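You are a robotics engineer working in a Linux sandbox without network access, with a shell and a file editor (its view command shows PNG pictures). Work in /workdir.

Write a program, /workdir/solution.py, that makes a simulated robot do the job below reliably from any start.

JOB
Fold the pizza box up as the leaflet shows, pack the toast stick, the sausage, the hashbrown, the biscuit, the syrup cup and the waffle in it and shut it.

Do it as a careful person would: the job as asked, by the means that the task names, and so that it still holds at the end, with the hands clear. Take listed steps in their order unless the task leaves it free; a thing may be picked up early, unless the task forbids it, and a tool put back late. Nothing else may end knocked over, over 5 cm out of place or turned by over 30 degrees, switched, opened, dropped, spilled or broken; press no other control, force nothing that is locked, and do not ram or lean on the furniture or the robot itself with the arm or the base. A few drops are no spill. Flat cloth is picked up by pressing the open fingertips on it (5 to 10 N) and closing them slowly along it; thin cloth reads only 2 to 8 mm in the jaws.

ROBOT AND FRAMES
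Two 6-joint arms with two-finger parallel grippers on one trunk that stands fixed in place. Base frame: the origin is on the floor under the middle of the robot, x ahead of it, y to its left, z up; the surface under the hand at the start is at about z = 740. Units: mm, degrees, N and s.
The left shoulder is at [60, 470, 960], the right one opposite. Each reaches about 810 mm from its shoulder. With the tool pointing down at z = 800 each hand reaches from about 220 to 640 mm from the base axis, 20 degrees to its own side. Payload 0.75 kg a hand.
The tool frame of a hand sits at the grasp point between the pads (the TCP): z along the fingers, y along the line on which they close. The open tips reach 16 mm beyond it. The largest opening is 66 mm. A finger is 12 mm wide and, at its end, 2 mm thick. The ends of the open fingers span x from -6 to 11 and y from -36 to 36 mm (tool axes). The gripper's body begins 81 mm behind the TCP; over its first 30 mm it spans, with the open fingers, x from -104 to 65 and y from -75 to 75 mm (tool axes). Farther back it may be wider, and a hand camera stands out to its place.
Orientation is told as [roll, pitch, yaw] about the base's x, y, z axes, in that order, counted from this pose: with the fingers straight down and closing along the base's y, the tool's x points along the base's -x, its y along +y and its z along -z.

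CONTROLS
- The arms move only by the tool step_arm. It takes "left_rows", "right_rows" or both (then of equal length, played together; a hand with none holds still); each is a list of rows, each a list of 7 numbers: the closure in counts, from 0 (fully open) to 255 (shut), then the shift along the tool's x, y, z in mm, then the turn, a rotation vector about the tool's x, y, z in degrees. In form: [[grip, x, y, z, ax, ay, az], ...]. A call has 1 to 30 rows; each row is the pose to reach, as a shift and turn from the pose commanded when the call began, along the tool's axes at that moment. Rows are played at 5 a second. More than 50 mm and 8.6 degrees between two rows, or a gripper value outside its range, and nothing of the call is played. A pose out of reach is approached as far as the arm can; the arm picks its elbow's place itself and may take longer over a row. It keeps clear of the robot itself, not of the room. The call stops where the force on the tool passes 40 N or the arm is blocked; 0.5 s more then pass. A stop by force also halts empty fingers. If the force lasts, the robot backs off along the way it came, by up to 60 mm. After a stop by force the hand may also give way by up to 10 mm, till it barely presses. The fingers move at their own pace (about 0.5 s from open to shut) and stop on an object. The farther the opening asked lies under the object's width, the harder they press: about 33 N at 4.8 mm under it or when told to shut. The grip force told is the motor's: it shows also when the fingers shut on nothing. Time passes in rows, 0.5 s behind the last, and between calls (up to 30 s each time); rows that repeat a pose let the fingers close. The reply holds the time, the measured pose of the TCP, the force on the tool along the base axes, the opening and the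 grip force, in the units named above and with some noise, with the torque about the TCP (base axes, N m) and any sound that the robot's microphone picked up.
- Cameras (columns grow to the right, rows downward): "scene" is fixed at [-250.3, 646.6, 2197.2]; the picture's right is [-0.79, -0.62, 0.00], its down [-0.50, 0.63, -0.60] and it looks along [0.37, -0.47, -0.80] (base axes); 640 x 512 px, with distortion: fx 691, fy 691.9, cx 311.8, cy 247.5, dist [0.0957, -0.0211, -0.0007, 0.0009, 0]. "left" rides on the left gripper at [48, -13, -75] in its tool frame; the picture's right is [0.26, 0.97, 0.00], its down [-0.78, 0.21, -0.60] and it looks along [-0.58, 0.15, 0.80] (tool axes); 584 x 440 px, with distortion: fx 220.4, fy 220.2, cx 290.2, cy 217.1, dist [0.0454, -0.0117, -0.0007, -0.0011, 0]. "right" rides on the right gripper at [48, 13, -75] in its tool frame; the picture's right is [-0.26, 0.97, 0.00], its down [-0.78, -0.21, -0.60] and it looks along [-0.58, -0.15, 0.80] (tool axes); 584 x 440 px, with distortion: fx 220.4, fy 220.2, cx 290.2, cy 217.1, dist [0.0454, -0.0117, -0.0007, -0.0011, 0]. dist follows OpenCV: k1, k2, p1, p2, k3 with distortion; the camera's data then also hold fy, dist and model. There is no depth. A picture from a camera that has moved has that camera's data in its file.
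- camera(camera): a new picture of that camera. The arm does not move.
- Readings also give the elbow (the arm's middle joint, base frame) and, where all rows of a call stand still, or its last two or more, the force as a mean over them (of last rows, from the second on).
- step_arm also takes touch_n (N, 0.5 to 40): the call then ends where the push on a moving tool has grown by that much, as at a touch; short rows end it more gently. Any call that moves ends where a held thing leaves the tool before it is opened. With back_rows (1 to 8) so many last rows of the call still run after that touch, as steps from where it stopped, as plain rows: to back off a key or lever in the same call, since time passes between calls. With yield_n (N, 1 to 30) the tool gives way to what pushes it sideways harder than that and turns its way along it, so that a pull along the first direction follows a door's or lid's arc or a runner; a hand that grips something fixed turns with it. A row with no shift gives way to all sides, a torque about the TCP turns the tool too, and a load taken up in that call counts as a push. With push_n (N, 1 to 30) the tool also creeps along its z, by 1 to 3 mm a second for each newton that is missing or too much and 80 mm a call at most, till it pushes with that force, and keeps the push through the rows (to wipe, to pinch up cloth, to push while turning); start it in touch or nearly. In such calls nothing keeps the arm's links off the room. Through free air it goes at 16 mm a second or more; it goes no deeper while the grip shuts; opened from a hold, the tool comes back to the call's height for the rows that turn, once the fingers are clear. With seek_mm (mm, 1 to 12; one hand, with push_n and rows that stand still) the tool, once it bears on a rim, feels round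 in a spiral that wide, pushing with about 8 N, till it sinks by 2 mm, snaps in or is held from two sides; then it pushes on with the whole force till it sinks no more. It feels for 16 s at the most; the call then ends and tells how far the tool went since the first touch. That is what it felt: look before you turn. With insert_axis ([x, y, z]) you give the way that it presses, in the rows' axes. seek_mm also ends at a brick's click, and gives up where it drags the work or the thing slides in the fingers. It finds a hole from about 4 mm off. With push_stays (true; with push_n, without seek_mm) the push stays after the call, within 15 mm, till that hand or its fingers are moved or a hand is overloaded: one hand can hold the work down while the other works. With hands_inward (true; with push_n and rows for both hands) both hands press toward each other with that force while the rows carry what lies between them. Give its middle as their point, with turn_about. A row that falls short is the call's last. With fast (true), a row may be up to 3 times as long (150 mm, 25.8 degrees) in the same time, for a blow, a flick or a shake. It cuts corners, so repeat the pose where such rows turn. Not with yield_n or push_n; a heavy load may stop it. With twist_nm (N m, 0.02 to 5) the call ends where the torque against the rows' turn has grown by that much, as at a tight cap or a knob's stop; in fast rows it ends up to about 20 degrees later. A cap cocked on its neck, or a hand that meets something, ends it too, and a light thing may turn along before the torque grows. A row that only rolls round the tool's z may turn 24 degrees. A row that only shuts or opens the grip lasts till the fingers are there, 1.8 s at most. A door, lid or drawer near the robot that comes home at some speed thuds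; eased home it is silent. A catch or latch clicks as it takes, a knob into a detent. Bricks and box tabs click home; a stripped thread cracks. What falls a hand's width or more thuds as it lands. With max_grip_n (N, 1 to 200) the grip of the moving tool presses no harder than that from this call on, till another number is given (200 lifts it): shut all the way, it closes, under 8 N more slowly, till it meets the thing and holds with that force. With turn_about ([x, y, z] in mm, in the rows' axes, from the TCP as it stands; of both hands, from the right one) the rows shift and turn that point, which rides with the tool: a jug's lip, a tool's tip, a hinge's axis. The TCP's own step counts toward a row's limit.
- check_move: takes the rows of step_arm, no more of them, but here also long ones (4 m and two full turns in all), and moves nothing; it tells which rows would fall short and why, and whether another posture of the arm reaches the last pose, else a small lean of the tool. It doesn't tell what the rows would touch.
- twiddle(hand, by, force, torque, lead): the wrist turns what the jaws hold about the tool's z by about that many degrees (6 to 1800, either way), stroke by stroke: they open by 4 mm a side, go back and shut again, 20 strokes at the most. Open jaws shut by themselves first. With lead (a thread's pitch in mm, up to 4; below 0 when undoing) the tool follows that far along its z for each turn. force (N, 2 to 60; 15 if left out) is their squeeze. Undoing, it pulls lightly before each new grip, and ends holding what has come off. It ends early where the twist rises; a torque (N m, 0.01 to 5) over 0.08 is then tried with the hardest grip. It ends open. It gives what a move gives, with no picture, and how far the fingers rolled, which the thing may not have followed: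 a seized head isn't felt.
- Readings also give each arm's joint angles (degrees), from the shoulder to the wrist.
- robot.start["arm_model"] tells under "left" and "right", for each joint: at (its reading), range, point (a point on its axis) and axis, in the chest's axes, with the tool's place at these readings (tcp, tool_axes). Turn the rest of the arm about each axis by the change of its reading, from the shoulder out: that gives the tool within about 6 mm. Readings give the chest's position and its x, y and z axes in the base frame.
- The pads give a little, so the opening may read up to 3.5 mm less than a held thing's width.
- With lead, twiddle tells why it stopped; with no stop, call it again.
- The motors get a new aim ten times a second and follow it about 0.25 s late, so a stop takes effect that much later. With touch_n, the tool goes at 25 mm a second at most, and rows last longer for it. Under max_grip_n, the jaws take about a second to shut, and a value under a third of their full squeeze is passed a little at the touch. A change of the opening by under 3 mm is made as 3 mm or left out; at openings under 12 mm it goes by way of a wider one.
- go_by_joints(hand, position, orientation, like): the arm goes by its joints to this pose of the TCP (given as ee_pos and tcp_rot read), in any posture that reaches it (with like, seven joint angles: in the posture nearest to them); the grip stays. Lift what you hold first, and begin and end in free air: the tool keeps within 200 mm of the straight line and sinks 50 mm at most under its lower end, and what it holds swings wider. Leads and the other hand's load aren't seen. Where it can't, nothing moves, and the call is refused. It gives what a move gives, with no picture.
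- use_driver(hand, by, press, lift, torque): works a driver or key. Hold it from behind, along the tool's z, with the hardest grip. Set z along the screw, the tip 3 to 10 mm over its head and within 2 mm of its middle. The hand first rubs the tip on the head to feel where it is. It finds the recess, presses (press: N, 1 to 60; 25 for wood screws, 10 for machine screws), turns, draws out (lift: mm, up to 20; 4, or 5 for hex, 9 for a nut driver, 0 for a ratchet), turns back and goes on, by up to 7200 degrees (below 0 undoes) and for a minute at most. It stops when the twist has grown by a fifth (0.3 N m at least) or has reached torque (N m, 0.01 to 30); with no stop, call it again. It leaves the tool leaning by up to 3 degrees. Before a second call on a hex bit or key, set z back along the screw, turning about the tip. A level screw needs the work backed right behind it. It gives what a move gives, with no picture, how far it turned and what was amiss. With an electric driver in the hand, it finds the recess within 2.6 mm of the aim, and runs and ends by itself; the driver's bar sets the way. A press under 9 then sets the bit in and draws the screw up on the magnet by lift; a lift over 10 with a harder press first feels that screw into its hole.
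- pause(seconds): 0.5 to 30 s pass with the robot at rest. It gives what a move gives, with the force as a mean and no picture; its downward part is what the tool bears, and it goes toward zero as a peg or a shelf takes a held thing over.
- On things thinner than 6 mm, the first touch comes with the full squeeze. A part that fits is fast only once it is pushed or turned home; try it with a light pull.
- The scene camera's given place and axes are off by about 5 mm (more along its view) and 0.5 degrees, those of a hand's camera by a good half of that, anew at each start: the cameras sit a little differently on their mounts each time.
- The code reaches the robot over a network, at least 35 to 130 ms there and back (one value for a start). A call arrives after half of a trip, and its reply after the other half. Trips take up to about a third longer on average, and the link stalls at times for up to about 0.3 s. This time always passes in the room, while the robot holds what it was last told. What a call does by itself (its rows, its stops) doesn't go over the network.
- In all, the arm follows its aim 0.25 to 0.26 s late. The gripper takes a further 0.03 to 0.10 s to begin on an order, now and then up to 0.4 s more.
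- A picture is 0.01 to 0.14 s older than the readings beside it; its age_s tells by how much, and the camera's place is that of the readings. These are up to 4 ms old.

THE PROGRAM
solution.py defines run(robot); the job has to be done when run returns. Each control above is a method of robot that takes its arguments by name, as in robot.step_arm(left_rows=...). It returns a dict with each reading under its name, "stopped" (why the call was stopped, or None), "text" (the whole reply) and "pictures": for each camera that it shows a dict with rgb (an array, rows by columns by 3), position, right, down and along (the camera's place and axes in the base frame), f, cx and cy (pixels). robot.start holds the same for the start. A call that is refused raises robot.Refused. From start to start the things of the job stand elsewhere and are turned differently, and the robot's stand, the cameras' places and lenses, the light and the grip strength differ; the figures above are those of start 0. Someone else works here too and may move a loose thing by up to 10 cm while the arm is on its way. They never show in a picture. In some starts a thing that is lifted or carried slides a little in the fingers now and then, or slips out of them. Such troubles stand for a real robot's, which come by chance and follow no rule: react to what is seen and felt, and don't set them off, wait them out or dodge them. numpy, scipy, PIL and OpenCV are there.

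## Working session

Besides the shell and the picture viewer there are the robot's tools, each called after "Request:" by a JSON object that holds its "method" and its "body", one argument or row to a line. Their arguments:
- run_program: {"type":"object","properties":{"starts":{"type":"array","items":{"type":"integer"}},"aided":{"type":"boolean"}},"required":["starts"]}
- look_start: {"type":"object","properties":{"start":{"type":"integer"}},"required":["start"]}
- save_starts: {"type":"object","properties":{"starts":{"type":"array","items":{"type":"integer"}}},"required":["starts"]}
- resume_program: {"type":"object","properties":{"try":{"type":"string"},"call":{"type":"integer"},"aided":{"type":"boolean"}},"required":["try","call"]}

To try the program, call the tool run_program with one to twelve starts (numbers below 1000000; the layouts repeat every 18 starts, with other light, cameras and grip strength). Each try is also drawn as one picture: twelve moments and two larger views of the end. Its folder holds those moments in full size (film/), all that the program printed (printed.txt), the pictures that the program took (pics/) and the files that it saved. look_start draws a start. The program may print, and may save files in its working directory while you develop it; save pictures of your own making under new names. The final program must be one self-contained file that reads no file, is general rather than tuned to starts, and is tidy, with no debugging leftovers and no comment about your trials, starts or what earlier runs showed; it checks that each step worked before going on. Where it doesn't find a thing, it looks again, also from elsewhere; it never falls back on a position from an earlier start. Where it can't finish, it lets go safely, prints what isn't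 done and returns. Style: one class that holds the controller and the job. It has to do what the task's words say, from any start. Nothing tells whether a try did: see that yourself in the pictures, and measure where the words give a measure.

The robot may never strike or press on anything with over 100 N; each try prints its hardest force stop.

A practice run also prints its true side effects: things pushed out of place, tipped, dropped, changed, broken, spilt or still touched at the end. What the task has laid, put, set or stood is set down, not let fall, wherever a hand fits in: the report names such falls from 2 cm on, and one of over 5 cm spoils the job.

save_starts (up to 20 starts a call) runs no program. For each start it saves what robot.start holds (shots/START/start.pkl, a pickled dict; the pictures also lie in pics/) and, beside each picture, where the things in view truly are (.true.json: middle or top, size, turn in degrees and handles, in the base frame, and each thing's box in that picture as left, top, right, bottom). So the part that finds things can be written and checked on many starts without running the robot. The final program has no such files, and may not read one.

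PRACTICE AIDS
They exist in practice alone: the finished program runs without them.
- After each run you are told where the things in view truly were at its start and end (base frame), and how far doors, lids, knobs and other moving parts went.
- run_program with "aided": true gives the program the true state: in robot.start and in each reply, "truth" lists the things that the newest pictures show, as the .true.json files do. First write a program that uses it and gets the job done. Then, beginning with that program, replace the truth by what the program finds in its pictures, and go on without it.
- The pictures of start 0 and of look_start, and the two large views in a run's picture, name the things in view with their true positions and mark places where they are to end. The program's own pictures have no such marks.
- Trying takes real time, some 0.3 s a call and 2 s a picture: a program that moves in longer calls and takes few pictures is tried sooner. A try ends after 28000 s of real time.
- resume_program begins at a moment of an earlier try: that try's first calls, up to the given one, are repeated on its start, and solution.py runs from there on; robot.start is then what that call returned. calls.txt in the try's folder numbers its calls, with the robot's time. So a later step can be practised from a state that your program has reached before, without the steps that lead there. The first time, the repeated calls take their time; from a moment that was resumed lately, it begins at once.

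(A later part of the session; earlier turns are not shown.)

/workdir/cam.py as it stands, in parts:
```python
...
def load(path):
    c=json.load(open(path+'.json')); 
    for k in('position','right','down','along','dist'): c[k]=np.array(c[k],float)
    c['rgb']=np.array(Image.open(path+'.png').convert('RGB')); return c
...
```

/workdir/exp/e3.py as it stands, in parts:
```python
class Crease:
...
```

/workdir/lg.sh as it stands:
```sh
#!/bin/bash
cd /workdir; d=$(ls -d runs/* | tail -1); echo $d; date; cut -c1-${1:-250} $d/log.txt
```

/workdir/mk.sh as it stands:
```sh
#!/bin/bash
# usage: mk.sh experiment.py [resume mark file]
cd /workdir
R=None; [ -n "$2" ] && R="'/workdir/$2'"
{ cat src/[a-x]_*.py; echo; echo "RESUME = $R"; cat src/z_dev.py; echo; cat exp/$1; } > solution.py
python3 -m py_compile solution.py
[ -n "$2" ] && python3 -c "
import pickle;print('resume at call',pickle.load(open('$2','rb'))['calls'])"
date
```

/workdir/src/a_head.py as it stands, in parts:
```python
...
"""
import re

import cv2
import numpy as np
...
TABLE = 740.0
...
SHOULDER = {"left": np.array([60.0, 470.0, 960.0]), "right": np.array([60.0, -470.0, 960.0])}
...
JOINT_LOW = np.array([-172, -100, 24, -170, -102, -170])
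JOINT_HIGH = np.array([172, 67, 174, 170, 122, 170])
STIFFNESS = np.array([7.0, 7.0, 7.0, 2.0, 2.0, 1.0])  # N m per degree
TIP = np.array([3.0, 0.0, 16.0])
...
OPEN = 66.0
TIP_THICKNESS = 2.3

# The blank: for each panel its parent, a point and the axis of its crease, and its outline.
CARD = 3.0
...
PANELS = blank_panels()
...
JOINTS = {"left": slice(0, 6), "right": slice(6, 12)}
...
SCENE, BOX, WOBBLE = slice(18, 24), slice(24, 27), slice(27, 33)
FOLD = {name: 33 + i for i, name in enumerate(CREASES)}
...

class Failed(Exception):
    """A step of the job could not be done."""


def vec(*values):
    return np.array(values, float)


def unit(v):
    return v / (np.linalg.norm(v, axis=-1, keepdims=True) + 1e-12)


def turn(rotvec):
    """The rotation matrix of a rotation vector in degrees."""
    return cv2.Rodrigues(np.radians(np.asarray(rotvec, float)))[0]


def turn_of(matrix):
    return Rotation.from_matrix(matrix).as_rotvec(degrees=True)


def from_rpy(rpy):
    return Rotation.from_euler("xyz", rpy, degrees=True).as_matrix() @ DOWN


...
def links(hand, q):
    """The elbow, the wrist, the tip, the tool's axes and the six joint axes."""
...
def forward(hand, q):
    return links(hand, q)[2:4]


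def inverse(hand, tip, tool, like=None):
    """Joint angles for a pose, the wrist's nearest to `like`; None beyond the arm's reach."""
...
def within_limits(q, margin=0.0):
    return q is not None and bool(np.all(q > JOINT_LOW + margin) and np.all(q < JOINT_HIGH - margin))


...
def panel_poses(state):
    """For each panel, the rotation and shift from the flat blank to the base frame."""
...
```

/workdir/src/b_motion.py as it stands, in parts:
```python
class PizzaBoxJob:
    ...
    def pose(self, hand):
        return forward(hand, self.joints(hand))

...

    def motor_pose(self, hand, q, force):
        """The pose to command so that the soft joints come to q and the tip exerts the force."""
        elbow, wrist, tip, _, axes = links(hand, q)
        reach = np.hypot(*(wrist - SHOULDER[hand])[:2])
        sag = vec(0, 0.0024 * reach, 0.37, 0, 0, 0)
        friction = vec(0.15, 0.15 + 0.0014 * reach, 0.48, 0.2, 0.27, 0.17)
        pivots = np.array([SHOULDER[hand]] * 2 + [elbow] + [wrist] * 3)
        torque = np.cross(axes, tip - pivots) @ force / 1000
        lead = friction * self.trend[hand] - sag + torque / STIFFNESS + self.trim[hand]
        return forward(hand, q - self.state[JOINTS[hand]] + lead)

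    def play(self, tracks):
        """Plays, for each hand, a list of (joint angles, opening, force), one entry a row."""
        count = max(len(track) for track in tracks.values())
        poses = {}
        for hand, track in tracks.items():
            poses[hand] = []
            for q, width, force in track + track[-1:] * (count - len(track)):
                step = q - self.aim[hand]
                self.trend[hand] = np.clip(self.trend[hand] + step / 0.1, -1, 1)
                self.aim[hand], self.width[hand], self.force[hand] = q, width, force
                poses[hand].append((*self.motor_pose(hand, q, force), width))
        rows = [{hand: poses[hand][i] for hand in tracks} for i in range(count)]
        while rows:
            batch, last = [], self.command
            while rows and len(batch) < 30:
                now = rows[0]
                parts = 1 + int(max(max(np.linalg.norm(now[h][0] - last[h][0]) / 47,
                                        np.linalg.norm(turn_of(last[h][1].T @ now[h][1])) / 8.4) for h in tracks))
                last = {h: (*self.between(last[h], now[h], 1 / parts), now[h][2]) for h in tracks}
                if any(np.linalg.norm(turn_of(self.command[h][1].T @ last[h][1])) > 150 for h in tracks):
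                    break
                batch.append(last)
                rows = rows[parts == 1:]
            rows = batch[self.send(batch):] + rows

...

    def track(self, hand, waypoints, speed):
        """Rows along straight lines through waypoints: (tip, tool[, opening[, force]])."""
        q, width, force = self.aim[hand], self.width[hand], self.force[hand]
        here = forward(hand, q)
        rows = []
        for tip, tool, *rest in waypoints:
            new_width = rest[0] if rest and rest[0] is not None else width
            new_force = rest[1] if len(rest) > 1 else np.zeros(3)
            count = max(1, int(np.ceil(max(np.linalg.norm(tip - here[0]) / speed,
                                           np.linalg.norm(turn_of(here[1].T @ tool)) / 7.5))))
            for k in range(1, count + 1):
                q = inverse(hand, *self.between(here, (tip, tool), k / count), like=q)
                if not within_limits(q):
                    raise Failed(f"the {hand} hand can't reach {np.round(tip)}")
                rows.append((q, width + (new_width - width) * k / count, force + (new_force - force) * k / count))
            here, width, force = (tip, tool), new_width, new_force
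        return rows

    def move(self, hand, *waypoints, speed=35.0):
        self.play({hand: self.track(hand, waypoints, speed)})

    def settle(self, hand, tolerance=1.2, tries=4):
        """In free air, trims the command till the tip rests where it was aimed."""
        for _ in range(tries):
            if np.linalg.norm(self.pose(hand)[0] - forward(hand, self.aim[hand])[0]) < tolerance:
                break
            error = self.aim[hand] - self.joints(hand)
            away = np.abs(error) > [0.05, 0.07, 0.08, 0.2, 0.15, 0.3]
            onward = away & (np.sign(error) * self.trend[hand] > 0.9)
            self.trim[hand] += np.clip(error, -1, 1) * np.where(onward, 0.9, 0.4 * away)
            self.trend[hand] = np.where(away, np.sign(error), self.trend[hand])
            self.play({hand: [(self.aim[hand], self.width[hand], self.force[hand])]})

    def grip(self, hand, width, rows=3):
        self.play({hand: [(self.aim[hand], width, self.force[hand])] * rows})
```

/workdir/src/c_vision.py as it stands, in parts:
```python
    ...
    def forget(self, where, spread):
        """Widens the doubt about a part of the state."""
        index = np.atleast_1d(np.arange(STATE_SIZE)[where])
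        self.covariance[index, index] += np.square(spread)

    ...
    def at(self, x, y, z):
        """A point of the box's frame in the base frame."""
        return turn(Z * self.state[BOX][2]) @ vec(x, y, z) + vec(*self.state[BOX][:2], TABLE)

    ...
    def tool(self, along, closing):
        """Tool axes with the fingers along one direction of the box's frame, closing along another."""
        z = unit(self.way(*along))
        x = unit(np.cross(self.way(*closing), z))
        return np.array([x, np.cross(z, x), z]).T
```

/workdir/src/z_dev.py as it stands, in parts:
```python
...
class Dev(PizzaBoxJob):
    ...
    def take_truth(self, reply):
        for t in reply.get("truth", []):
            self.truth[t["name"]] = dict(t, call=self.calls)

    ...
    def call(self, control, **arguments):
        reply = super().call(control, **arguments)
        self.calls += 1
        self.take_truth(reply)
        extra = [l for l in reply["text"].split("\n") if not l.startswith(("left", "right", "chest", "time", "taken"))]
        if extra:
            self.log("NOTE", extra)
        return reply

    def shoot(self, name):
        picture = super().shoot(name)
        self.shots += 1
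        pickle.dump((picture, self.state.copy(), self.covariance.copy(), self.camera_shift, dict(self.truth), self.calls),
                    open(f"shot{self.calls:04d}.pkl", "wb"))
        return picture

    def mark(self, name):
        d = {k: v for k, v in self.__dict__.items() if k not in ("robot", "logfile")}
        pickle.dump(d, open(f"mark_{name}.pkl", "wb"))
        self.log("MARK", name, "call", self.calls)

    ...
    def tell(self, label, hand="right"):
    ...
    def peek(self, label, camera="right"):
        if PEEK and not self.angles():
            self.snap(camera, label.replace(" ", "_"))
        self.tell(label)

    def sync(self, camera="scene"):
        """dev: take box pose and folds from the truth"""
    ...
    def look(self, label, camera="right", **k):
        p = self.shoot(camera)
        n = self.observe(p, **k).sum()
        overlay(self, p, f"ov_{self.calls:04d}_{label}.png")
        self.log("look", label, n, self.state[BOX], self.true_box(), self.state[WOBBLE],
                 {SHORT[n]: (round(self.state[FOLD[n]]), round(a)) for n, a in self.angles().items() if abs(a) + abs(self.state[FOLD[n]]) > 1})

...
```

View /workdir/v/a.png

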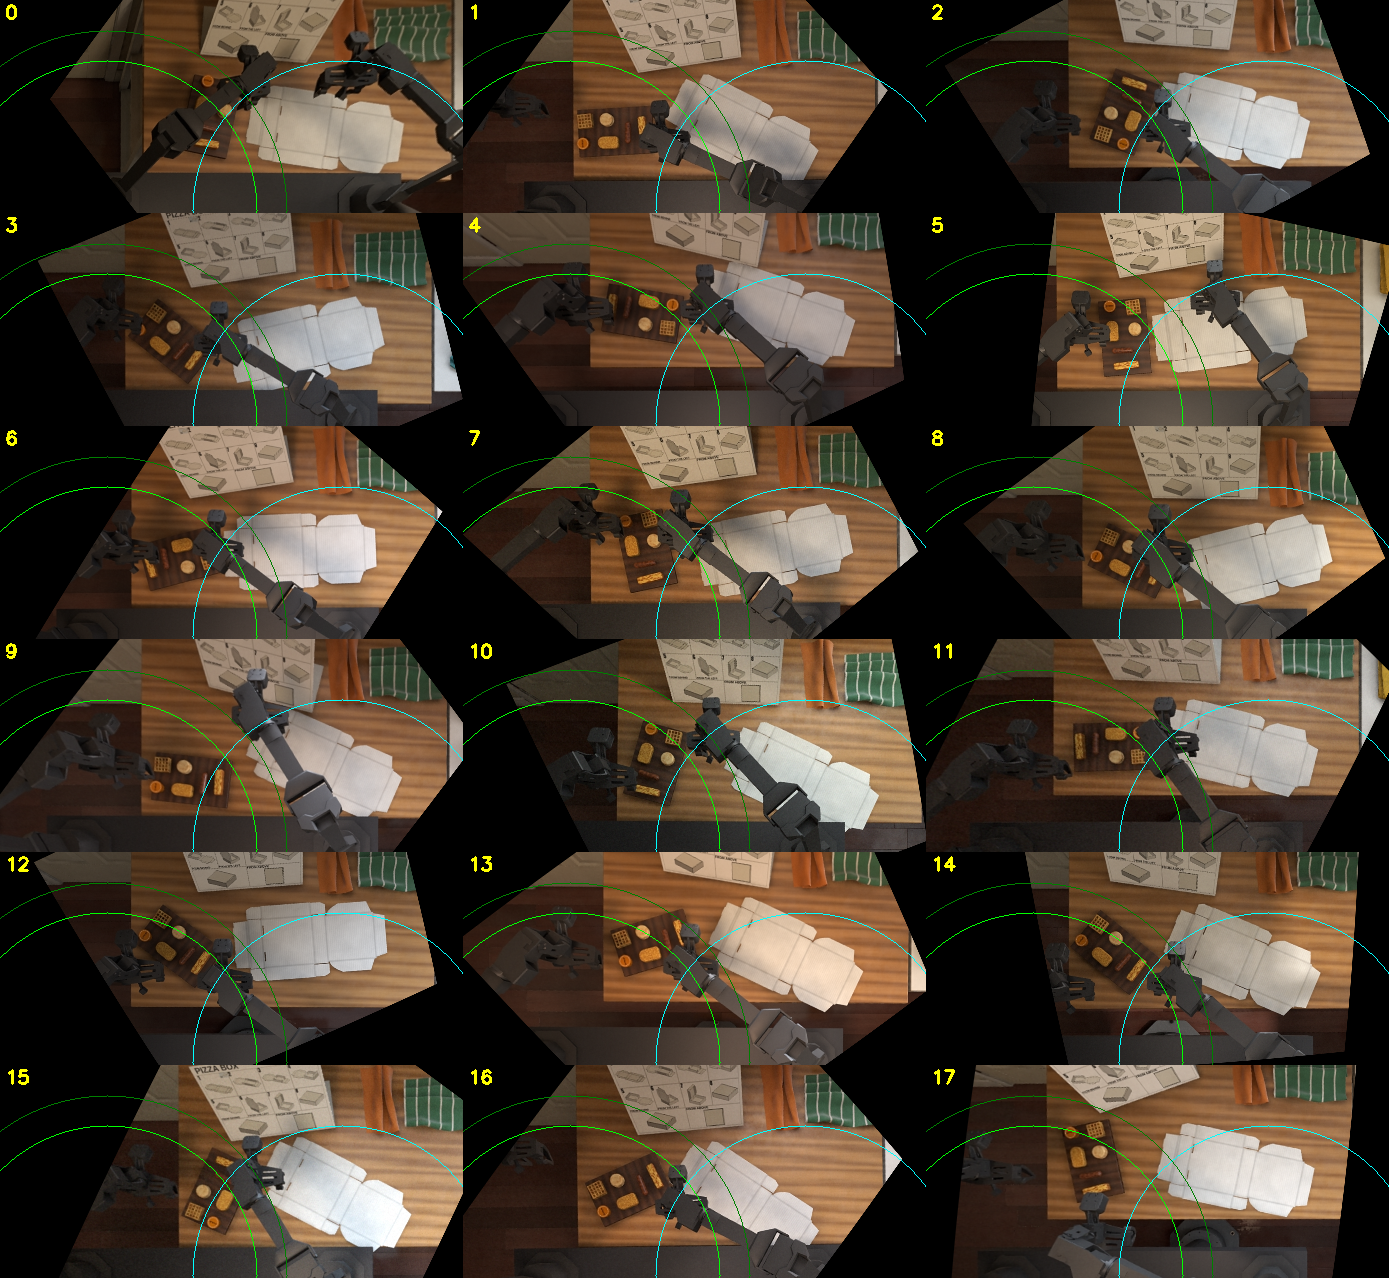

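```bash
cd /workdir && cat > exp/e7.py <<'EOF'
def experiment(j):
    h = "right"
    t = j.tool((0, 0, -1), Y)
    j.move(h, (j.at(0, -90, 40), j.tool((0, 0, -1), -X)), (j.at(0, -90, 30), t), speed=45)
    j.move(h, (j.at(0, -90, 3), t, 66, -Z * 12), speed=8); j.tell("down")
    p0 = j.at(0, -90, 3)
    for k in range(1, 7):
        j.move(h, (p0 + vec(-8, -18, 0) * k, turn(Z * 6.5 * k) @ t, 66, -Z * 12), speed=10); j.tell("drag")
    j.move(h, (j.pose(h)[0] + Z * 120, j.pose(h)[1]), speed=20)
    j.shoot("scene"); j.tell("end")
EOF
./mk.sh e7.py runs/007_start5/mark_above.pkl
```

```text
resume at call 21
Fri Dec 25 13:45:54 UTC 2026
```

Request:
{"method": "resume_program", "body": {
  "try": "007_start5",
  "call": 21,
  "aided": true
}}

```text
start 5: the program ran to its end; ended at 40 s after 10 calls; force stops 0; side effects: none; picture: runs/020_start5/film.png
truly, at the start (base frame, mm): pizza box middle [422.0, -227.0, 741.0], turned -172.0 degrees; toast stick middle [284.0, 95.0, 762.0], turned -84.0 degrees; pizza box inside top [422.0, -229.0, 743.0], turned -172.0 degrees; sausage middle [343.0, 110.0, 762.0], turned -89.0 degrees; hashbrown middle [420.0, 151.0, 760.0], turned 2.0 degrees; biscuit middle [427.0, 61.0, 764.0], turned -86.0 degrees; syrup cup middle [514.0, 158.0, 763.0], turned -86.0 degrees; waffle middle [513.0, 68.0, 760.0], turned -83.0 degrees; pizza box left side middle [544.0, -211.0, 741.0], turned to 0.0 degrees (shut 90.0, open 0.0); pizza box back wall middle [438.0, -354.0, 741.0], turned to -0.0 degrees (shut 90.0, open 0.0); pizza box right side middle [299.0, -243.0, 741.0], turned to 0.0 degrees (shut 90.0, open 0.0); pizza box front wall middle [405.0, -100.0, 741.0], turned to -0.0 degrees (shut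 90.0, open 0.0); pizza box left back ear middle [560.0, -337.0, 741.0], turned to 0.0 degrees (shut 90.0, open 0.0); pizza box wall top middle [401.0, -70.0, 741.0], turned to -0.0 degrees (shut 90.0, open 0.0); pizza box left front ear middle [527.0, -85.0, 741.0], turned to -0.0 degrees (shut 90.0, open 0.0); pizza box right back ear middle [316.0, -370.0, 741.0], turned to 0.0 degrees (shut 90.0, open 0.0)
truly, at the end (base frame, mm): pizza box middle [389.0, -281.0, 742.0], turned -168.0 degrees; toast stick middle [284.0, 95.0, 762.0], turned -84.0 degrees; pizza box inside top [390.0, -282.0, 743.0], turned -168.0 degrees; sausage middle [343.0, 110.0, 762.0], turned -89.0 degrees; hashbrown middle [420.0, 151.0, 760.0], turned 2.0 degrees; biscuit middle [427.0, 61.0, 764.0], turned -86.0 degrees; syrup cup middle [514.0, 158.0, 763.0], turned -86.0 degrees; waffle middle [513.0, 68.0, 760.0], turned -83.0 degrees; pizza box back wall middle [416.0, -406.0, 742.0], turned to -0.0 degrees (shut 90.0, open 0.0); pizza box right back ear middle [295.0, -431.0, 742.0], turned to 0.1 degrees (shut 90.0, open 0.0); pizza box lid middle [441.0, -526.0, 741.0], turned to 0.0 degrees (shut 90.0, open 0.0); pizza box right lid wing middle [332.0, -553.0, 742.0], turned to 0.1 degrees (shut 90.0, open 0.0); pizza box left back ear middle [536.0, -380.0, 742.0], turned to 0.1 degrees (shut 90.0, open 0.0); pizza box right side middle [269.0, -306.0, 742.0], turned to 0.1 degrees (shut 90.0, open 0.0); pizza box left lid wing middle [553.0, -506.0, 742.0], turned to 0.1 degrees (shut 90.0, open 0.0); pizza box left side middle [510.0, -255.0, 742.0], turned to 0.1 degrees (shut 90.0, open 0.0)
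truly, parts that move: pizza box left side turns from 90 (shut) to 0 (open) degrees: 0 at the start, 0 to 0.1 on the way, 0.1 at the end; pizza box back wall turns from 90 (shut) to 0 (open) degrees: -0 at the start, -0 to -0 on the way, -0 at the end; pizza box right side turns from 90 (shut) to 0 (open) degrees: 0 at the start, 0 to 0.1 on the way, 0.1 at the end; pizza box front wall turns from 90 (shut) to 0 (open) degrees: -0 at the start, -0 to -0 on the way, -0 at the end; pizza box left back ear turns from 90 (shut) to 0 (open) degrees: 0 at the start, 0 to 0.1 on the way, 0.1 at the end; pizza box wall top turns from 90 (shut) to 0 (open) degrees: -0 at the start, -0 to -0 on the way, -0 at the end; pizza box left front ear turns from 90 (shut) to 0 (open) degrees: -0 at the start, -0 to -0 on the way, -0 at the end; pizza box right back ear turns from 90 (shut) to 0 (open) degrees: 0 at the start, 0 to 0.1 on the way, 0.1 at the end
```

```bash
cd /workdir && ./lg.sh 200
```

```text
runs/020_start5
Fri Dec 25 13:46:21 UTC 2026
[23 32s] down tip [ -4.4 -92.7   1.9] err [-4.4 -2.7 -1.1] w 65.6 gf 0.1 F [-4.  -1.6 14.4] box (422, -227, 741, 8, 0) 
[24 33s] drag tip [ -12.  -104.4    2.1] err [-1.8  2.4 -0.9] w 66.0 gf 0.0 F [2.9 1.9 1.2] box (414, -237, 741, 8, 0) 
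[25 34s] drag tip [ -22.9 -122.5    2.3] err [-2.4  1.2 -0.7] w 65.8 gf 0.0 F [3.  2.4 1. ] box (409, -247, 741, 9, 0) 
[26 35s] drag tip [ -33.6 -138.2    2.3] err [-2.9  2.3 -0.7] w 65.6 gf 0.0 F [2.3 1.5 1. ] box (407, -253, 741, 9, 0) 
[27 36s] drag tip [ -43.  -155.     2.1] err [-2.1  2.4 -0.9] w 66.0 gf 0.1 F [3.4 2.5 1. ] box (401, -263, 741, 10, 0) 
[28 37s] drag tip [ -53.  -172.1    2.2] err [-1.8  2.  -0.8] w 65.8 gf 0.1 F [2.9 2.9 3. ] box (395, -272, 742, 11, 0) 
[29 38s] drag tip [ -62.7 -187.3    2.3] err [-1.3  3.7 -0.7] w 66.0 gf 0.0 F [3.7 2.7 1.9] box (389, -280, 741, 12, 0) 
[31 40s] end tip [ -60.6 -187.6  122.7] err [ 2.1 -0.3  0.4] w 66.0 gf 0.0 F [ 0.6  0.1 -2.4] box (389, -281, 742, 12, 0) 
[31 40s] MARK end call 31
```

```bash
cd /workdir && cat > v/lay2.py <<'EOF'
import json,numpy as np,cv2
L=np.array([60,470.]);R=np.array([60,-470.])
edge=[210,178,230,190,282,194,178,190,166,186,166,274,278,298,274,170,170,278]
def rot(a): a=np.radians(a); return np.array([[np.cos(a),-np.sin(a)],[np.sin(a),np.cos(a)]])
for i in range(18):
    T={}
    for c in ('left','right','scene'):
        for t in json.load(open(f'shots/{i}/pics/000_{c}.true.json'))['things']: T[t['name']]=t
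    bd=T.get('serving board') or {5:dict(centre=[405,110],yaw=-86),9:dict(centre=[345,170],yaw=-5)}[i]
    Rb=rot(bd['yaw']); cb=np.array(bd['centre'][:2],float)
    def dist(p):
        q=np.abs((p-cb)@Rb)-[95,150]; return np.hypot(*np.maximum(q,0).T)
    s=f"{i:2d}"
    for front,hw,gap in ((214,95,35),(161,98,35),(103,100,35),(103,100,10)):
        best=None
        for yaw in range(-40,41,5):
            Ry=rot(yaw)
            fr=np.c_[np.linspace(-hw,hw,9),np.full(9,front)]@Ry.T
            body=np.array([[-100,100],[-100,-100],[-136,-323],[-87,-391]])@Ry.T if front>110 or gap>10 else np.array([[-100,100],[-100,-100]])@Ry.T
            for x in range(250,520,10):
                if (x+body[:,0]).min()<max(190,edge[i]-30) or x<edge[i]+85: continue
                for y in range(-450,200,5):
                    if dist(fr+[x,y]).min()<gap: break
                    d=np.hypot(*(Ry@[0,101.5]+[x,y]-L))
                    if best is None or d<best[0]: best=(d,x,y,yaw,np.hypot(*(Ry@[0,-101.5]+[x,y]-R)))
        s+=" | dL %.0f at %d,%d,%d dRback %.0f"%best
    print(s)
EOF
python3 v/lay2.py
```

```text
 0 | dL 684 at 300,-275,5 dRback 266 | dL 637 at 300,-225,5 dRback 287 | dL 586 at 300,-170,5 dRback 319 | dL 558 at 300,-130,-5 dRback 332
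 1 | dL 516 at 490,195,-30 dRback 691 | dL 483 at 300,-55,5 dRback 401 | dL 431 at 300,5,5 dRback 449 | dL 409 at 290,30,0 dRback 460
 2 | dL 633 at 350,-200,40 dRback 404 | dL 609 at 340,-180,35 dRback 396 | dL 563 at 320,-135,5 dRback 356 | dL 537 at 320,-90,-10 dRback 370
 3 | dL 625 at 340,-195,40 dRback 398 | dL 609 at 310,-190,5 dRback 315 | dL 554 at 300,-135,5 dRback 342 | dL 522 at 290,-100,0 dRback 354
 4 | dL 338 at 400,195,40 dRback 713 | dL 630 at 370,-185,5 dRback 368 | dL 583 at 370,-130,5 dRback 398 | dL 557 at 370,-80,-10 dRback 412
 5 | dL 656 at 300,-245,5 dRback 278 | dL 609 at 300,-195,5 dRback 304 | dL 554 at 300,-135,5 dRback 342 | dL 531 at 290,-110,0 dRback 346
 6 | dL 543 at 510,195,-35 dRback 701 | dL 609 at 310,-190,5 dRback 315 | dL 554 at 300,-135,5 dRback 342 | dL 526 at 290,-105,0 dRback 350
 7 | dL 633 at 300,-220,5 dRback 290 | dL 582 at 300,-165,5 dRback 322 | dL 529 at 310,-105,10 dRback 377 | dL 505 at 300,-80,5 dRback 381
 8 | dL 552 at 510,195,-40 dRback 702 | dL 689 at 510,-65,-40 dRback 505 | dL 661 at 300,-250,5 dRback 276 | dL 626 at 300,-205,-5 dRback 283
 9 | dL 497 at 470,195,-30 dRback 680 | dL 525 at 490,195,-35 dRback 690 | dL 552 at 510,195,-40 dRback 702 | dL 522 at 290,-100,0 dRback 354
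10 | dL 635 at 340,-205,40 dRback 393 | dL 596 at 300,-180,5 dRback 312 | dL 545 at 300,-125,5 dRback 348 | dL 513 at 290,-90,0 dRback 361
11 | dL 330 at 390,195,40 dRback 708 | dL 652 at 360,-215,5 dRback 345 | dL 604 at 360,-160,5 dRback 373 | dL 582 at 360,-130,0 dRback 383
12 | dL 581 at 390,-125,40 dRback 477 | dL 572 at 390,-115,40 dRback 483 | dL 563 at 390,-105,40 dRback 489 | dL 533 at 390,-70,40 dRback 510
13 | dL 485 at 410,0,40 dRback 571 | dL 551 at 410,-80,40 dRback 520 | dL 626 at 410,-165,40 dRback 473 | dL 551 at 410,-80,40 dRback 520
14 | dL 631 at 390,-180,40 dRback 449 | dL 621 at 390,-170,40 dRback 453 | dL 605 at 360,-165,10 dRback 378 | dL 579 at 360,-135,10 dRback 395
15 | dL 720 at 340,-295,40 dRback 359 | dL 698 at 300,-290,5 dRback 261 | dL 647 at 300,-235,5 dRback 283 | dL 613 at 290,-200,0 dRback 285
16 | dL 478 at 340,-35,40 dRback 497 | dL 519 at 340,-80,40 dRback 466 | dL 527 at 300,-105,5 dRback 363 | dL 495 at 290,-70,0 dRback 377
17 | dL 469 at 390,5,40 dRback 560 | dL 545 at 370,-85,5 dRback 427 | dL 495 at 370,-30,10 dRback 472 | dL 476 at 370,-5,10 dRback 491
```

```bash
cd /workdir && cp -r src src_old1 && python3 - <<'EOF'
s=open('src/b_motion.py').read()
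s=s.rstrip()+'''

    def strain(self, hand, poses):
        """How awkward a series of poses is for the arm: near limits, stretched, or with the wrist straight."""
        q, cost = None, 0.0
        for tip, tool, *_ in poses:
            q = inverse(hand, tip, tool, like=q)
            if not within_limits(q, 4):
                return np.inf
            room = np.minimum(q - JOINT_LOW, JOINT_HIGH - q)
            cost = max(cost, np.maximum(20 - room, 0).sum() + 2 * max(20 - abs(q[4]), 0))
        return cost + abs(inverse(hand, *poses[0][:2])[5] - self.aim[hand][5]) / 60

    def travel(self, hand, tip, tool, width=None, height=TABLE + 110):
        """Goes up to a height, over by the joints, and straight down to a pose."""
        here, axes = forward(hand, self.aim[hand])
        width = self.width[hand] if width is None else width
        rows = self.track(hand, [(here + Z * max(height - here[2], 0), axes)], 45) if here[2] < height - 5 else []
        start, opening = (rows[-1][0] if rows else self.aim[hand]), self.width[hand]
        above = tip + Z * max(height - tip[2], 0)
        goal = inverse(hand, above, tool)
        if not within_limits(goal):
            raise Failed(f"the {hand} hand can't reach {np.round(tip)}")
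        way = [forward(hand, start + (goal - start) * k / 20) for k in range(21)]
        count = 1 + int(20 * max(max(np.linalg.norm(b[0] - a[0]) / 42, np.linalg.norm(turn_of(a[1].T @ b[1])) / 7.5)
                                 for a, b in zip(way, way[1:])))
        q = start
        for k in range(1, count + 1):
            q = start + (goal - start) * k / count
            place, axes = forward(hand, q)
            lifted = inverse(hand, place + Z * max(min(height, above[2]) - place[2], 0), axes, like=q)
            rows.append((q if lifted is None else lifted, opening + (width - opening) * k / count, np.zeros(3)))
        self.play({hand: rows + self.track(hand, [(tip, tool, width)], 30, start=rows[-1])})

    def regulate(self, hand, push, sideways=0.5):
        """Trims the force asked of the joints toward a straight push down; tells how much is missing."""
        miss = vec(*self.reading[hand + "_contact_force"]) - Z * push
        miss[:2] -= np.clip(miss[:2], -2.5, 2.5)
        self.force[hand] = self.force[hand] + miss * [sideways, sideways, 0.8]
        return -miss[2]

    def bear(self, hand, waypoints, push, speed=6.0, rows=3, sideways=0.5):
        """Goes through waypoints while a fingertip bears down with that force."""
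        track = self.track(hand, waypoints, speed)
        for k in range(0, len(track), rows):
            self.play({hand: [(q, width, self.force[hand]) for q, width, _ in track[k:k + rows]]})
            missing = self.regulate(hand, push, sideways)
        return missing

    def press(self, hand, pose, push):
        """Comes down to a pose and presses till the force is there."""
        self.move(hand, (*pose, -Z * push), speed=6)
        for _ in range(6):
            if abs(self.regulate(hand, push)) < 3:
                return
            self.grip(hand, self.width[hand], rows=1)
        raise Failed(f"the {hand} hand finds nothing to press on")
'''
s=s.replace('''    def track(self, hand, waypoints, speed):
        """Rows along straight lines through waypoints: (tip, tool[, opening[, force]])."""
        q, width, force = self.aim[hand], self.width[hand], self.force[hand]
''','''    def track(self, hand, waypoints, speed, start=None):
        """Rows along straight lines through waypoints: (tip, tool[, opening[, force]])."""
        q, width, force = start or (self.aim[hand], self.width[hand], self.force[hand])
''')
open('src/b_motion.py','w').write(s+'\n')
EOF
cat > src/d_fold.py <<'EOF'

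    # ------------------------------------------------------------------ folding

    def opening(self, hand="right"):
        return self.reading[hand + "_width"]

    def fingertips(self, hand, sense):
        """Where the pinning fingertip and the working one are."""
        tip, tool = self.pose(hand)
        half = tool[:, 1] * sense * self.opening(hand) / 2
        return tip - half, tip + half

    @staticmethod
    def spanning(pinning, working, down, sense):
        """The pose and opening with the fingertips at two points and the fingers about along `down`."""
        across = unit(working - pinning)
        along = unit(down - across * (down @ across))
        return ((pinning + working) / 2, np.array([np.cross(across * sense, along), across * sense, along]).T,
                np.linalg.norm(working - pinning))

    def crease(self, name, along):
        """A crease that lies on the table, with the hand's easiest way of standing astride it."""
        parent, (x, y), axis, _ = PANELS[name]
        rotation, shift = panel_poses(self.state)[parent]
        origin = (rotation @ (vec(x, y, 0) + np.abs(axis) * along) + shift) * [1, 1, 0] + Z * TABLE
        options = [Crease(origin, unit(np.cross(Z, rotation @ axis)), sense, tilt)
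                   for sense in (1, -1) for tilt in (0, 10, -10, 18, -18)]
        return min(options, key=lambda crease: abs(crease.tilt) / 3 + self.strain(
            "right", [self.astride(crease, 5, CARD, lean, 50) for lean in (-5, 10, 20, 28, 36, 45)]))

    @staticmethod
    def astride(crease, inset, height, lean, width):
        """The pose with one fingertip that far inside a crease and that high, the other outside it."""
        lean = turn(np.cross(crease.out, Z) * lean)
        across, along = lean @ crease.out, lean @ turn(crease.out * crease.tilt) @ -Z
        side = np.cross(across * crease.sense, along)
        lift = TIP_THICKNESS * max(across[2], 0) + TIP_WIDTH / 2 * abs(side[2])
        return (crease.origin - crease.out * inset + Z * (height + lift) + across * width / 2,
                np.array([side, across * crease.sense, along]).T, width)

    def inset(self, crease):
        """How far inside the crease the pinning fingertip is."""
        return (crease.origin - self.fingertips("right", crease.sense)[0]) @ crease.out

    def pin(self, crease, inset, width):
        """Feels for the table with one fingertip and pins the card with the other; returns the lean at
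        which the first just clears the table."""
        low = width * np.sin(np.radians(6))
        self.move("right", self.astride(crease, inset, low + 6, -6, width), speed=15)
        self.settle("right")
        self.press("right", self.astride(crease, inset, low, -6, width), 12)
        table = self.fingertips("right", crease.sense)[1][2]
        self.tell("table")
        self.bear("right", [self.astride(crease, inset, CARD, lean, width) for lean in (-2.8, 0.5)], 16)
        card = self.fingertips("right", crease.sense)[0][2]
        self.tell(f"card {card - table:.2f}")
        return np.degrees((table + 0.6 - card) / width)

    def roll(self, crease, inset, level, span, top):
        """One fingertip pins the card, the other takes the panel's edge and lifts it as the hand rolls."""
        self.squeeze = 8.0
        self.bear("right", [self.astride(crease, inset, CARD, level, self.opening())], PIN)
        self.bear("right", [(*self.astride(crease, inset, CARD, level, span)[:2], span - 7)] * 3, PIN)
        self.tell("pinch")
        width = self.opening()
        leans = np.r_[level + 0.4, level + 1, level + 2, level + 4, np.linspace(6, top, 8)]
        self.bear("right", [(*self.astride(crease, inset, CARD, lean, width - 1 - lean / 13)[:2], width - 12)
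                            for lean in leans], PIN, speed=60)
        self.peek("rolled")
        return self.opening() > width - 9

    def unroll(self, crease, inset, level, top, width):
        self.bear("right", [self.astride(crease, inset, CARD, lean, width) for lean in np.linspace(top, level, 9)],
                  PIN, speed=60)
        self.tell("back")

    def pinned(self, crease, inset, steps, push=PIN, tighter=0.0):
        """With the inner fingertip pressed on the card, goes through these leans and openings."""
        self.bear("right", [(*self.astride(crease, inset, CARD, lean, width)[:2], width - tighter)
                            for lean, width in steps], push, speed=5, rows=4)

    @staticmethod
    def reaching(inset, radius, angle):
        """The lean and opening that put the outer fingertip on a panel at that radius and angle."""
        a = np.radians(angle)
        out = inset + TIP_THICKNESS + radius * np.cos(a) + CARD / 2 * np.sin(a)
        up = radius * np.sin(a) - CARD / 2 * (1 + np.cos(a))
        return np.degrees(np.arctan2(up, out)), np.hypot(out, up) - TIP_THICKNESS

    def raise_panel(self, crease, length, inset=5.0):
        """Raises a flat panel till it stands by itself; returns the crease where it then lies."""
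        wide = min(length + inset + 5, OPEN)
        self.travel("right", *self.astride(crease, inset, 25, -6, wide))
        level = self.pin(crease, inset, wide)
        inset = self.inset(crease)
        for span in (length + inset, (length + inset) * 0.93):
            if not self.roll(crease, inset, level, span, 45):
                raise Failed("the panel's edge slipped")
            self.unroll(crease, inset, level, 45, wide)
        self.squeeze = 20.0
        self.pinned(crease, inset, [(0, 9)])
        self.squeeze = 200.0
        self.pinned(crease, inset, [(5, 3), (45, 3)], 12, tighter=3)
        self.peek("leant")
        self.pinned(crease, inset, [(25, 9), (0, 25), (0, 40)], 14)
        self.peek("raised")
        return crease._replace(origin=crease.origin + crease.out * (1.5 - self.inset(crease)))

    def flatten(self, crease, length, angle):
        """Bends a raised panel over to that angle, so that it springs back to about upright."""
        inset, radius = min(48.0, length), 0.64 * length
        self.move("right", self.astride(crease, 2, 9, 0, 40), speed=6)
        self.move("right", self.astride(crease, inset, 9, 0, OPEN), speed=8)
        self.press("right", self.astride(crease, inset, CARD, 0, OPEN), PIN)
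        self.tell("pin 2")
        way = [self.reaching(inset, radius, a) for a in np.linspace(80, angle, 6)]
        self.pinned(crease, inset, way + way[-1:], 22, tighter=2)
        self.peek("swept")
        self.pinned(crease, inset, way[-2:0:-1] + [(0, OPEN)])
        self.peek("back up")
        self.move("right", self.astride(crease, inset, 10, 0, OPEN), speed=6)
        self.move("right", self.astride(crease, 35, 14, 0, OPEN), self.astride(crease, 35, 85, 0, OPEN), speed=20)

    def stand_up(self, name, along, length, angle, inset=5.0):
        crease = self.raise_panel(self.crease(name, along), length, inset)
        self.flatten(crease, length, angle)
        self.state[FOLD[name]] = 0.56 * (angle - 13.4)
        self.forget(FOLD[name], 4)
        self.forget(BOX, [6, 6, 2])

    def fold_ear(self, side, end):
        """One fingertip pins the floor in the corner while the other sweeps the ear round."""
        name = f"{side} {end} ear"
        s, e = (1 if side == "far" else -1), (1 if end == "front" else -1)
        pinning = self.at(s * 80, e * 64, CARD)
        slant = 90 - self.state[FOLD[side]]

        def poses(sense):
            for angle, radius, share in ((-25, 17, 1), (20, 19, 1), (55, 22, 0.6), (90, 25, 0.3), (120, 28, 0), (145, 30, 0)):
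                a = np.radians(angle)
                point = self.at(s * (97.5 - radius * np.sin(a)), e * (98 + radius * np.cos(a)), CARD + 3)
                normal = self.way(s * np.cos(a), e * np.sin(a), 0)
                point = point + normal * (CARD / 2 + 7 * abs(np.cross(unit(point - pinning), normal)[2]))
                yield self.spanning(pinning, point, turn(self.way(0, s, 0) * slant * share) @ -Z, sense)

        sweep = min((list(poses(sense)) for sense in (1, -1)), key=lambda way: self.strain("right", way))
        tip, tool, width = sweep[0]
        self.travel("right", tip - tool[:, 2] * 70, tool, width)
        self.move("right", (tip - tool[:, 2] * 8, tool), speed=15)
        self.tell("beside ear")
        self.press("right", sweep[0], 16)
        self.squeeze = 20.0
        self.bear("right", sweep[1:], 16, speed=8, rows=4)
        self.peek("ear over")
        tip, tool, width = sweep[-2]
        self.bear("right", [sweep[-2], self.spanning(pinning, pinning + (tip - pinning) * 52 / width * 2, -Z, np.sign((tip - pinning) @ tool[:, 1]))], 16, speed=8, rows=4)
        tip, tool = forward("right", self.aim["right"])
        self.move("right", (tip + Z * 10, tool), (tip + Z * 75, tool), speed=15)
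        self.peek("ear done")
        self.state[FOLD[name]] = 72
        self.forget(FOLD[name], 6)
        self.forget(BOX, [3, 3, 1])
EOF
python3 - <<'EOF'
s=open('/workdir/src/a_head.py').read()
s=s.replace("import re\n","import re\nfrom collections import namedtuple\n")
s=s.replace("TIP_THICKNESS = 2.3\n","TIP_THICKNESS, TIP_WIDTH = 2.3, 10.0\nPIN = 19.0  # the force that pins the card to the table\n")
s=s.replace("class Failed(",'Crease = namedtuple("Crease", "origin out sense tilt")\n\n\nclass Failed(')
open('/workdir/src/a_head.py','w').write(s)
s=open('/workdir/src/z_dev.py').read()
s=s.replace('''        self.take_truth(reply)
        extra''','''        self.take_truth(reply)
        if control == "step_arm":
            self.datafile = getattr(self, "datafile", None) or open("data.pkl", "wb")
            pickle.dump(({k: v for k, v in reply.items() if k.startswith(("left", "right", "time"))}, arguments, dict(self.command),
                         dict(self.aim), dict(self.force), dict(self.trend), self.state[:12].copy()), self.datafile); self.datafile.flush()
        extra''')
s=s.replace('("robot", "logfile")','("robot", "logfile", "datafile")')
open('/workdir/src/z_dev.py','w').write(s)
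EOF
cat > exp/e8.py <<'EOF'
def experiment(j):
    h = "right"
    j.travel(h, j.at(30, -20, 120), j.tool((0, 0, -1), -X))
    j.look("mid")
    j.stand_up("far", -20, 53.2, 150)
    j.sync()
    j.mark("far")
    j.travel(h, j.at(-30, -20, 120), j.tool((0, 0, -1), -X))
    j.look("mid")
    j.stand_up("near", 0, 53.2, 150)
    j.sync()
    j.travel(h, j.at(0, 0, 120), j.tool((0, 0, -1), -X))
    j.look("mid")
    j.mark("sides")
    j.fold_ear("near", "front")
    j.sync()
EOF
./mk.sh e8.py runs/007_start5/mark_above.pkl
```

```text
resume at call 21
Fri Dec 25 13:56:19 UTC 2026
```

Request:
{"method": "resume_program", "body": {
  "try": "007_start5",
  "call": 21,
  "aided": true
}}

```text
start 5: the program ran to its end; ended at 45 s after 15 calls; force stops 0; side effects: go box is still touched; picture: runs/021_start5/film.png
truly, at the start (base frame, mm): pizza box middle [422.0, -227.0, 741.0], turned -172.0 degrees; toast stick middle [284.0, 95.0, 762.0], turned -84.0 degrees; pizza box inside top [422.0, -229.0, 743.0], turned -172.0 degrees; sausage middle [343.0, 110.0, 762.0], turned -89.0 degrees; hashbrown middle [420.0, 151.0, 760.0], turned 2.0 degrees; biscuit middle [427.0, 61.0, 764.0], turned -86.0 degrees; syrup cup middle [514.0, 158.0, 763.0], turned -86.0 degrees; waffle middle [513.0, 68.0, 760.0], turned -83.0 degrees; pizza box left side middle [544.0, -211.0, 741.0], turned to 0.0 degrees (shut 90.0, open 0.0); pizza box back wall middle [438.0, -354.0, 741.0], turned to -0.0 degrees (shut 90.0, open 0.0); pizza box right side middle [299.0, -243.0, 741.0], turned to 0.0 degrees (shut 90.0, open 0.0); pizza box front wall middle [405.0, -100.0, 741.0], turned to -0.0 degrees (shut 90.0, open 0.0); pizza box left back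 ear middle [560.0, -337.0, 741.0], turned to 0.0 degrees (shut 90.0, open 0.0); pizza box wall top middle [401.0, -70.0, 741.0], turned to -0.0 degrees (shut 90.0, open 0.0); pizza box left front ear middle [527.0, -85.0, 741.0], turned to -0.0 degrees (shut 90.0, open 0.0); pizza box right back ear middle [316.0, -370.0, 741.0], turned to 0.0 degrees (shut 90.0, open 0.0)
truly, at the end (base frame, mm): pizza box middle [420.0, -228.0, 741.0], turned -173.0 degrees; toast stick middle [284.0, 95.0, 762.0], turned -84.0 degrees; sausage middle [343.0, 110.0, 762.0], turned -89.0 degrees; hashbrown middle [420.0, 151.0, 760.0], turned 2.0 degrees; biscuit middle [427.0, 61.0, 764.0], turned -86.0 degrees; syrup cup middle [514.0, 158.0, 763.0], turned -86.0 degrees; waffle middle [513.0, 68.0, 760.0], turned -83.0 degrees; pizza box left side middle [541.0, -212.0, 748.0], turned to 13.9 degrees (shut 90.0, open 0.0); pizza box left back ear middle [557.0, -339.0, 748.0], turned to 0.0 degrees (shut 90.0, open 0.0); pizza box left front ear middle [525.0, -86.0, 748.0], turned to 0.0 degrees (shut 90.0, open 0.0); pizza box back wall middle [436.0, -355.0, 742.0], turned to 0.1 degrees (shut 90.0, open 0.0); pizza box front wall middle [404.0, -101.0, 742.0], turned to -0.0 degrees (shut 90.0, open 0.0); pizza box wall top middle [400.0, -71.0, 742.0], turned to -0.0 degrees (shut 90.0, open 0.0); pizza box right side middle [298.0, -244.0, 742.0], turned to 0.0 degrees (shut 90.0, open 0.0); pizza box inner wall middle [396.0, -42.0, 742.0], turned to -0.0 degrees (shut 90.0, open 0.0); pizza box left lid wing middle [564.0, -466.0, 742.0], turned to 0.0 degrees (shut 90.0, open 0.0)
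truly, parts that move: pizza box left side turns from 90 (shut) to 0 (open) degrees: 0 at the start, 0 to 35 on the way, 13.9 at the end; pizza box back wall turns from 90 (shut) to 0 (open) degrees: -0 at the start, -0 to 0.1 on the way, 0.1 at the end; pizza box right side turns from 90 (shut) to 0 (open) degrees: 0 at the start, 0 to 0 on the way, 0 at the end; pizza box front wall turns from 90 (shut) to 0 (open) degrees: -0 at the start, -0 to -0 on the way, -0 at the end; pizza box left back ear turns from 90 (shut) to 0 (open) degrees: 0 at the start, 0 to 0 on the way, 0 at the end; pizza box wall top turns from 90 (shut) to 0 (open) degrees: -0 at the start, -0 to -0 on the way, -0 at the end; pizza box left front ear turns from 90 (shut) to 0 (open) degrees: -0 at the start, -0 to -0 on the way, 0 at the end; pizza box right back ear turns from 90 (shut) to 0 (open) degrees: 0 at the start, 0 to 0 on the way, 0 at the end
Traceback (most recent call last):
  File "solution.py", line 898, in run
    experiment(job)
    ~~~~~~~~~~^^^^^
  File "solution.py", line 908, in experiment
    j.stand_up("far", -20, 53.2, 150)
    ~~~~~~~~~~^^^^^^^^^^^^^^^^^^^^^^^
  File "solution.py", line 738, in stand_up
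    crease = self.raise_panel(self.crease(name, along), length, inset)
  File "solution.py", line 711, in raise_panel
    raise Failed("the panel's edge slipped")
<run_path>.Failed: the panel's edge slipped
```

```bash
cd /workdir && ./lg.sh 200
```

```text
runs/021_start5
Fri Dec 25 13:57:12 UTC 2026
[23 29s] look mid 124 [ 421.6 -230.1    7.3] [ 422. -227.    8.] [ 0.1  0.2  0.5 -0.  -0.   0. ] {}
[29 36s] table tip [120.  -20.3   2.8] err [-3.  -0.3 -0.5] w 62.4 gf 0.1 F [-2.5 -0.9 12.8] box (422, -227, 741, 8, 0) 
[30 36s] card 2.82 tip [120.5 -20.2   2.6] err [-2.6 -0.2 -0.7] w 63.2 gf 0.8 F [2.9 2.4 5.9] box (422, -227, 741, 8, 0) 
[32 38s] pinch tip [118.3 -20.9   1.3] err [-1.  -0.9 -0.7] w 60.9 gf 6.5 F [6.4 3.  9.5] box (421, -228, 741, 7, 0) 
[36 45s] rolled tip [103.7 -20.1  19.5] err [-5.1 -0.1 -5.1] w 46.9 gf 0.0 F [-2.6 -0.8 23.3] box (420, -228, 741, 7, 0) far=14
[36 45s] Traceback (most recent call last):
  File "solution.py", line 898, in run
    experiment(job)
    ~~~~~~~~~~^^^^^
  File "solution.py", line 908, in experiment
    j.stand_up("far", -20, 53.2, 150)
    ~~~~~~~~~~^^^^^^^^^^^^^^^^^^^^^^^
  File "solution.py", line 738, in stand_up
    crease = self.raise_panel(self.crease(name, along), length, inset)
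  File "solution.py", line 711, in raise_panel
    raise Failed("the panel's edge slipped")
<run_path>.Failed: the panel's edge slipped

[36 45s] MARK end call 36
```

```bash
cd /workdir && cat > v/dump.py <<'EOF'
import sys,pickle,glob
exec(open('/workdir/src/a_head.py').read().split('class PizzaBoxJob')[0])
np.set_printoptions(suppress=True,precision=1,linewidth=220)
d=sorted(glob.glob('/workdir/runs/*'))[-1]
if len(sys.argv)>4: d=glob.glob(f'/workdir/runs/{sys.argv[4]}*')[0]
def load(d):
    f=open(d+'/data.pkl','rb')
    while True:
        try: yield pickle.load(f)
        except EOFError: return
if __name__=='__main__':
  h=sys.argv[3] if len(sys.argv)>3 else 'right'
  for r,a,cmd,aim,force,trend,off in load(d):
    if not float(sys.argv[1])<=r['time_s']<=float(sys.argv[2]) or h+'_rows' not in a: continue
    tool=from_rpy(r[h+'_tcp_rot']); q=inverse(h,vec(*r[h+'_ee_pos'])+tool@TIP,tool,like=np.delete(vec(*r[h+'_joint angles']),2))+off[JOINTS[h]]
    p,R=forward(h,q); pa,Ra=forward(h,aim[h]); w=r[h+'_width']
    print(f"{r['time_s']:.1f} n{len(a[h+'_rows'])} -y",p-R[:,1]*w/2-Z*740,'+y',p+R[:,1]*w/2-Z*740,f"lean {np.degrees(np.arcsin(R[2,1])):.1f}/{np.degrees(np.arcsin(Ra[2,1])):.1f} w {w} gf {r[h+'_gripper_force']}",'F',vec(*r[h+'_contact_force']),'ff',force[h],'tr',np.round(trend[h]).astype(int),'q4 %.0f'%q[4])
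EOF
python3 v/dump.py 33 50
```

```text
33.1 n1 -y [ 579.  -229.7    4.9] +y [ 516.7 -237.7   11.3] lean 5.8/6.0 w 63.1 gf 0.1 F [-5.5 -1.8  0.8] ff [0. 0. 0.] tr [ 1  1 -1  1 -1 -1] q4 74
33.9 n1 -y [ 575.4 -231.2    3.8] +y [ 513.2 -239.2   11. ] lean 6.6/6.0 w 63.1 gf 0.1 F [ 6.   2.5 -2.3] ff [0. 0. 0.] tr [ 1 -1  1  1  1 -1] q4 74
34.8 n1 -y [ 576.3 -230.4    6.4] +y [ 514.1 -238.4   13. ] lean 6.0/6.0 w 63.1 gf 0.0 F [ 6.6  2.5 -2. ] ff [0. 0. 0.] tr [ 1 -1  1  1 -1 -1] q4 74
35.6 n1 -y [ 574.  -231.    -0.3] +y [ 512.4 -238.9    6. ] lean 5.9/6.0 w 62.4 gf 0.1 F [-2.4 -1.2 12.8] ff [  0.   0. -12.] tr [ 1  1  1  1 -1 -1] q4 72
36.5 n2 -y [ 575.  -230.8    2.6] +y [ 512.3 -238.8    2.5] lean -0.1/-0.5 w 63.2 gf 0.8 F [2.6 2.8 5.9] ff [  0.    0.  -11.4] tr [ 1 -1  1 -1 -1  1] q4 62
37.4 n1 -y [ 574.4 -231.2   -0.1] +y [ 512.2 -239.1    2.1] lean 2.1/2.0 w 62.7 gf 0.0 F [-1.3 -0.2 14.4] ff [  0.1   0.1 -19.4] tr [-1  1 -1  1  1 -1] q4 66
38.5 n3 -y [ 571.8 -232.     0.2] +y [ 511.4 -239.6    2.3] lean 2.0/2.0 w 60.9 gf 6.5 F [6.  3.8 9.5] ff [  0.1   0.1 -23.1] tr [-1 -1  1  1 -1 -1] q4 65
40.3 n3 -y [ 571.8 -232.2    2.5] +y [ 511.4 -239.8    2.4] lean -0.1/0.0 w 60.9 gf 7.7 F [ 5.4  2.1 12.3] ff [  1.8   0.8 -30.7] tr [ 1 -1  1 -1 -1  1] q4 62
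42.0 n3 -y [ 569.3 -232.7   14.6] +y [ 510.8 -240.     2.6] lean -11.5/-11.6 w 60.2 gf 7.6 F [ 7.8  3.5 14. ] ff [  3.2   0.8 -36.1] tr [ 1 -1  1 -1 -1  1] q4 44
43.7 n3 -y [ 561.7 -233.3   30.2] +y [ 510.3 -239.7    3. ] lean -27.7/-28.3 w 58.5 gf 7.4 F [ 5.9  3.2 16.6] ff [  5.9   1.3 -40.1] tr [ 1 -1  1 -1 -1  1] q4 21
45.0 n3 -y [ 543.9 -235.    35.7] +y [ 510.2 -238.7    3.3] lean -43.7/-45.0 w 46.9 gf 0.0 F [-2.5 -1.1 23.3] ff [  7.6   1.6 -42. ] tr [ 1  1  1 -1  1  1] q4 19
```

```bash
cd /workdir && python3 - <<'EOF'
s=open('src/b_motion.py').read()
a=s.index('    def motor_pose'); b=s.index('        rows = [{hand: poses')
s=s[:a]+'''    def motor_pose(self, hand, q, force, trend):
        """The pose to command so that the soft joints, moving with that trend, are at q and exert the force."""
        elbow, wrist, tip, _, axes = links(hand, q)
        reach = np.hypot(*(wrist - SHOULDER[hand])[:2])
        sag = vec(0, 0.0024 * reach, 0.37, 0, 0, 0)
        friction = vec(0.15, 0.15 + 0.0014 * reach, 0.48, 0.2, 0.27, 0.17)
        pivots = np.array([SHOULDER[hand]] * 2 + [elbow] + [wrist] * 3)
        torque = np.cross(axes, tip - pivots) @ force / 1000
        lead = friction * trend - sag + torque / STIFFNESS + self.trim[hand]
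        return forward(hand, q - self.state[JOINTS[hand]] + lead)

    def play(self, tracks, trend=None):
        """Plays, for each hand, a list of (joint angles, opening, force), one entry a row.

        The lead that overcomes the joints' friction is taken back at the end: a joint that rests has none.
        """
        count = max(len(track) for track in tracks.values()) + 2
        poses = {}
        for hand, track in tracks.items():
            poses[hand] = []
            for k, (q, width, force) in enumerate(track + track[-1:] * (count - len(track))):
                if k < len(track):
                    self.trend[hand] = np.clip((q - self.aim[hand]) / 0.04, -1, 1) if trend is None else trend
                self.aim[hand], self.width[hand], self.force[hand] = q, width, force
                poses[hand].append((*self.motor_pose(hand, q, force, self.trend[hand] * (k <= len(track))), width))
'''+s[b:]
a=s.index('            onward = away'); b=s.index('    def grip(')
s=s[:a]+'''            onward = away & (np.sign(error) * self.trend[hand] > 0.9)
            self.trim[hand] += np.clip(error, -1, 1) * np.where(onward, 0.9, 0.4 * away)
            self.play({hand: [(self.aim[hand], self.width[hand], self.force[hand])]}, np.sign(error) * away)

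'''+s[b:]
s=s.replace('def grip(self, hand, width, rows=3)','def grip(self, hand, width, rows=1)')
s=s.replace('push, speed=6.0, rows=3, sideways=0.5)','push, speed=6.0, rows=14, sideways=0.5)')
open('src/b_motion.py','w').write(s)
s=open('src/d_fold.py').read()
s=s.replace('speed=5, rows=4)','speed=5)').replace('speed=8, rows=4','speed=8')
s=s.replace('span - 7)] * 3, PIN)','span - 7)], PIN)')
s=s.replace('def raise_panel(self, crease, length, inset=5.0)','def raise_panel(self, crease, length, inset)').replace('angle, inset=5.0','angle, inset=7.0')
s=s.replace('min(length + inset + 5, OPEN)','min(length + inset + 6, OPEN)')
open('src/d_fold.py','w').write(s)
EOF
./mk.sh e8.py runs/007_start5/mark_above.pkl
```

```text
resume at call 21
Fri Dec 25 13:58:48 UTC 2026
```

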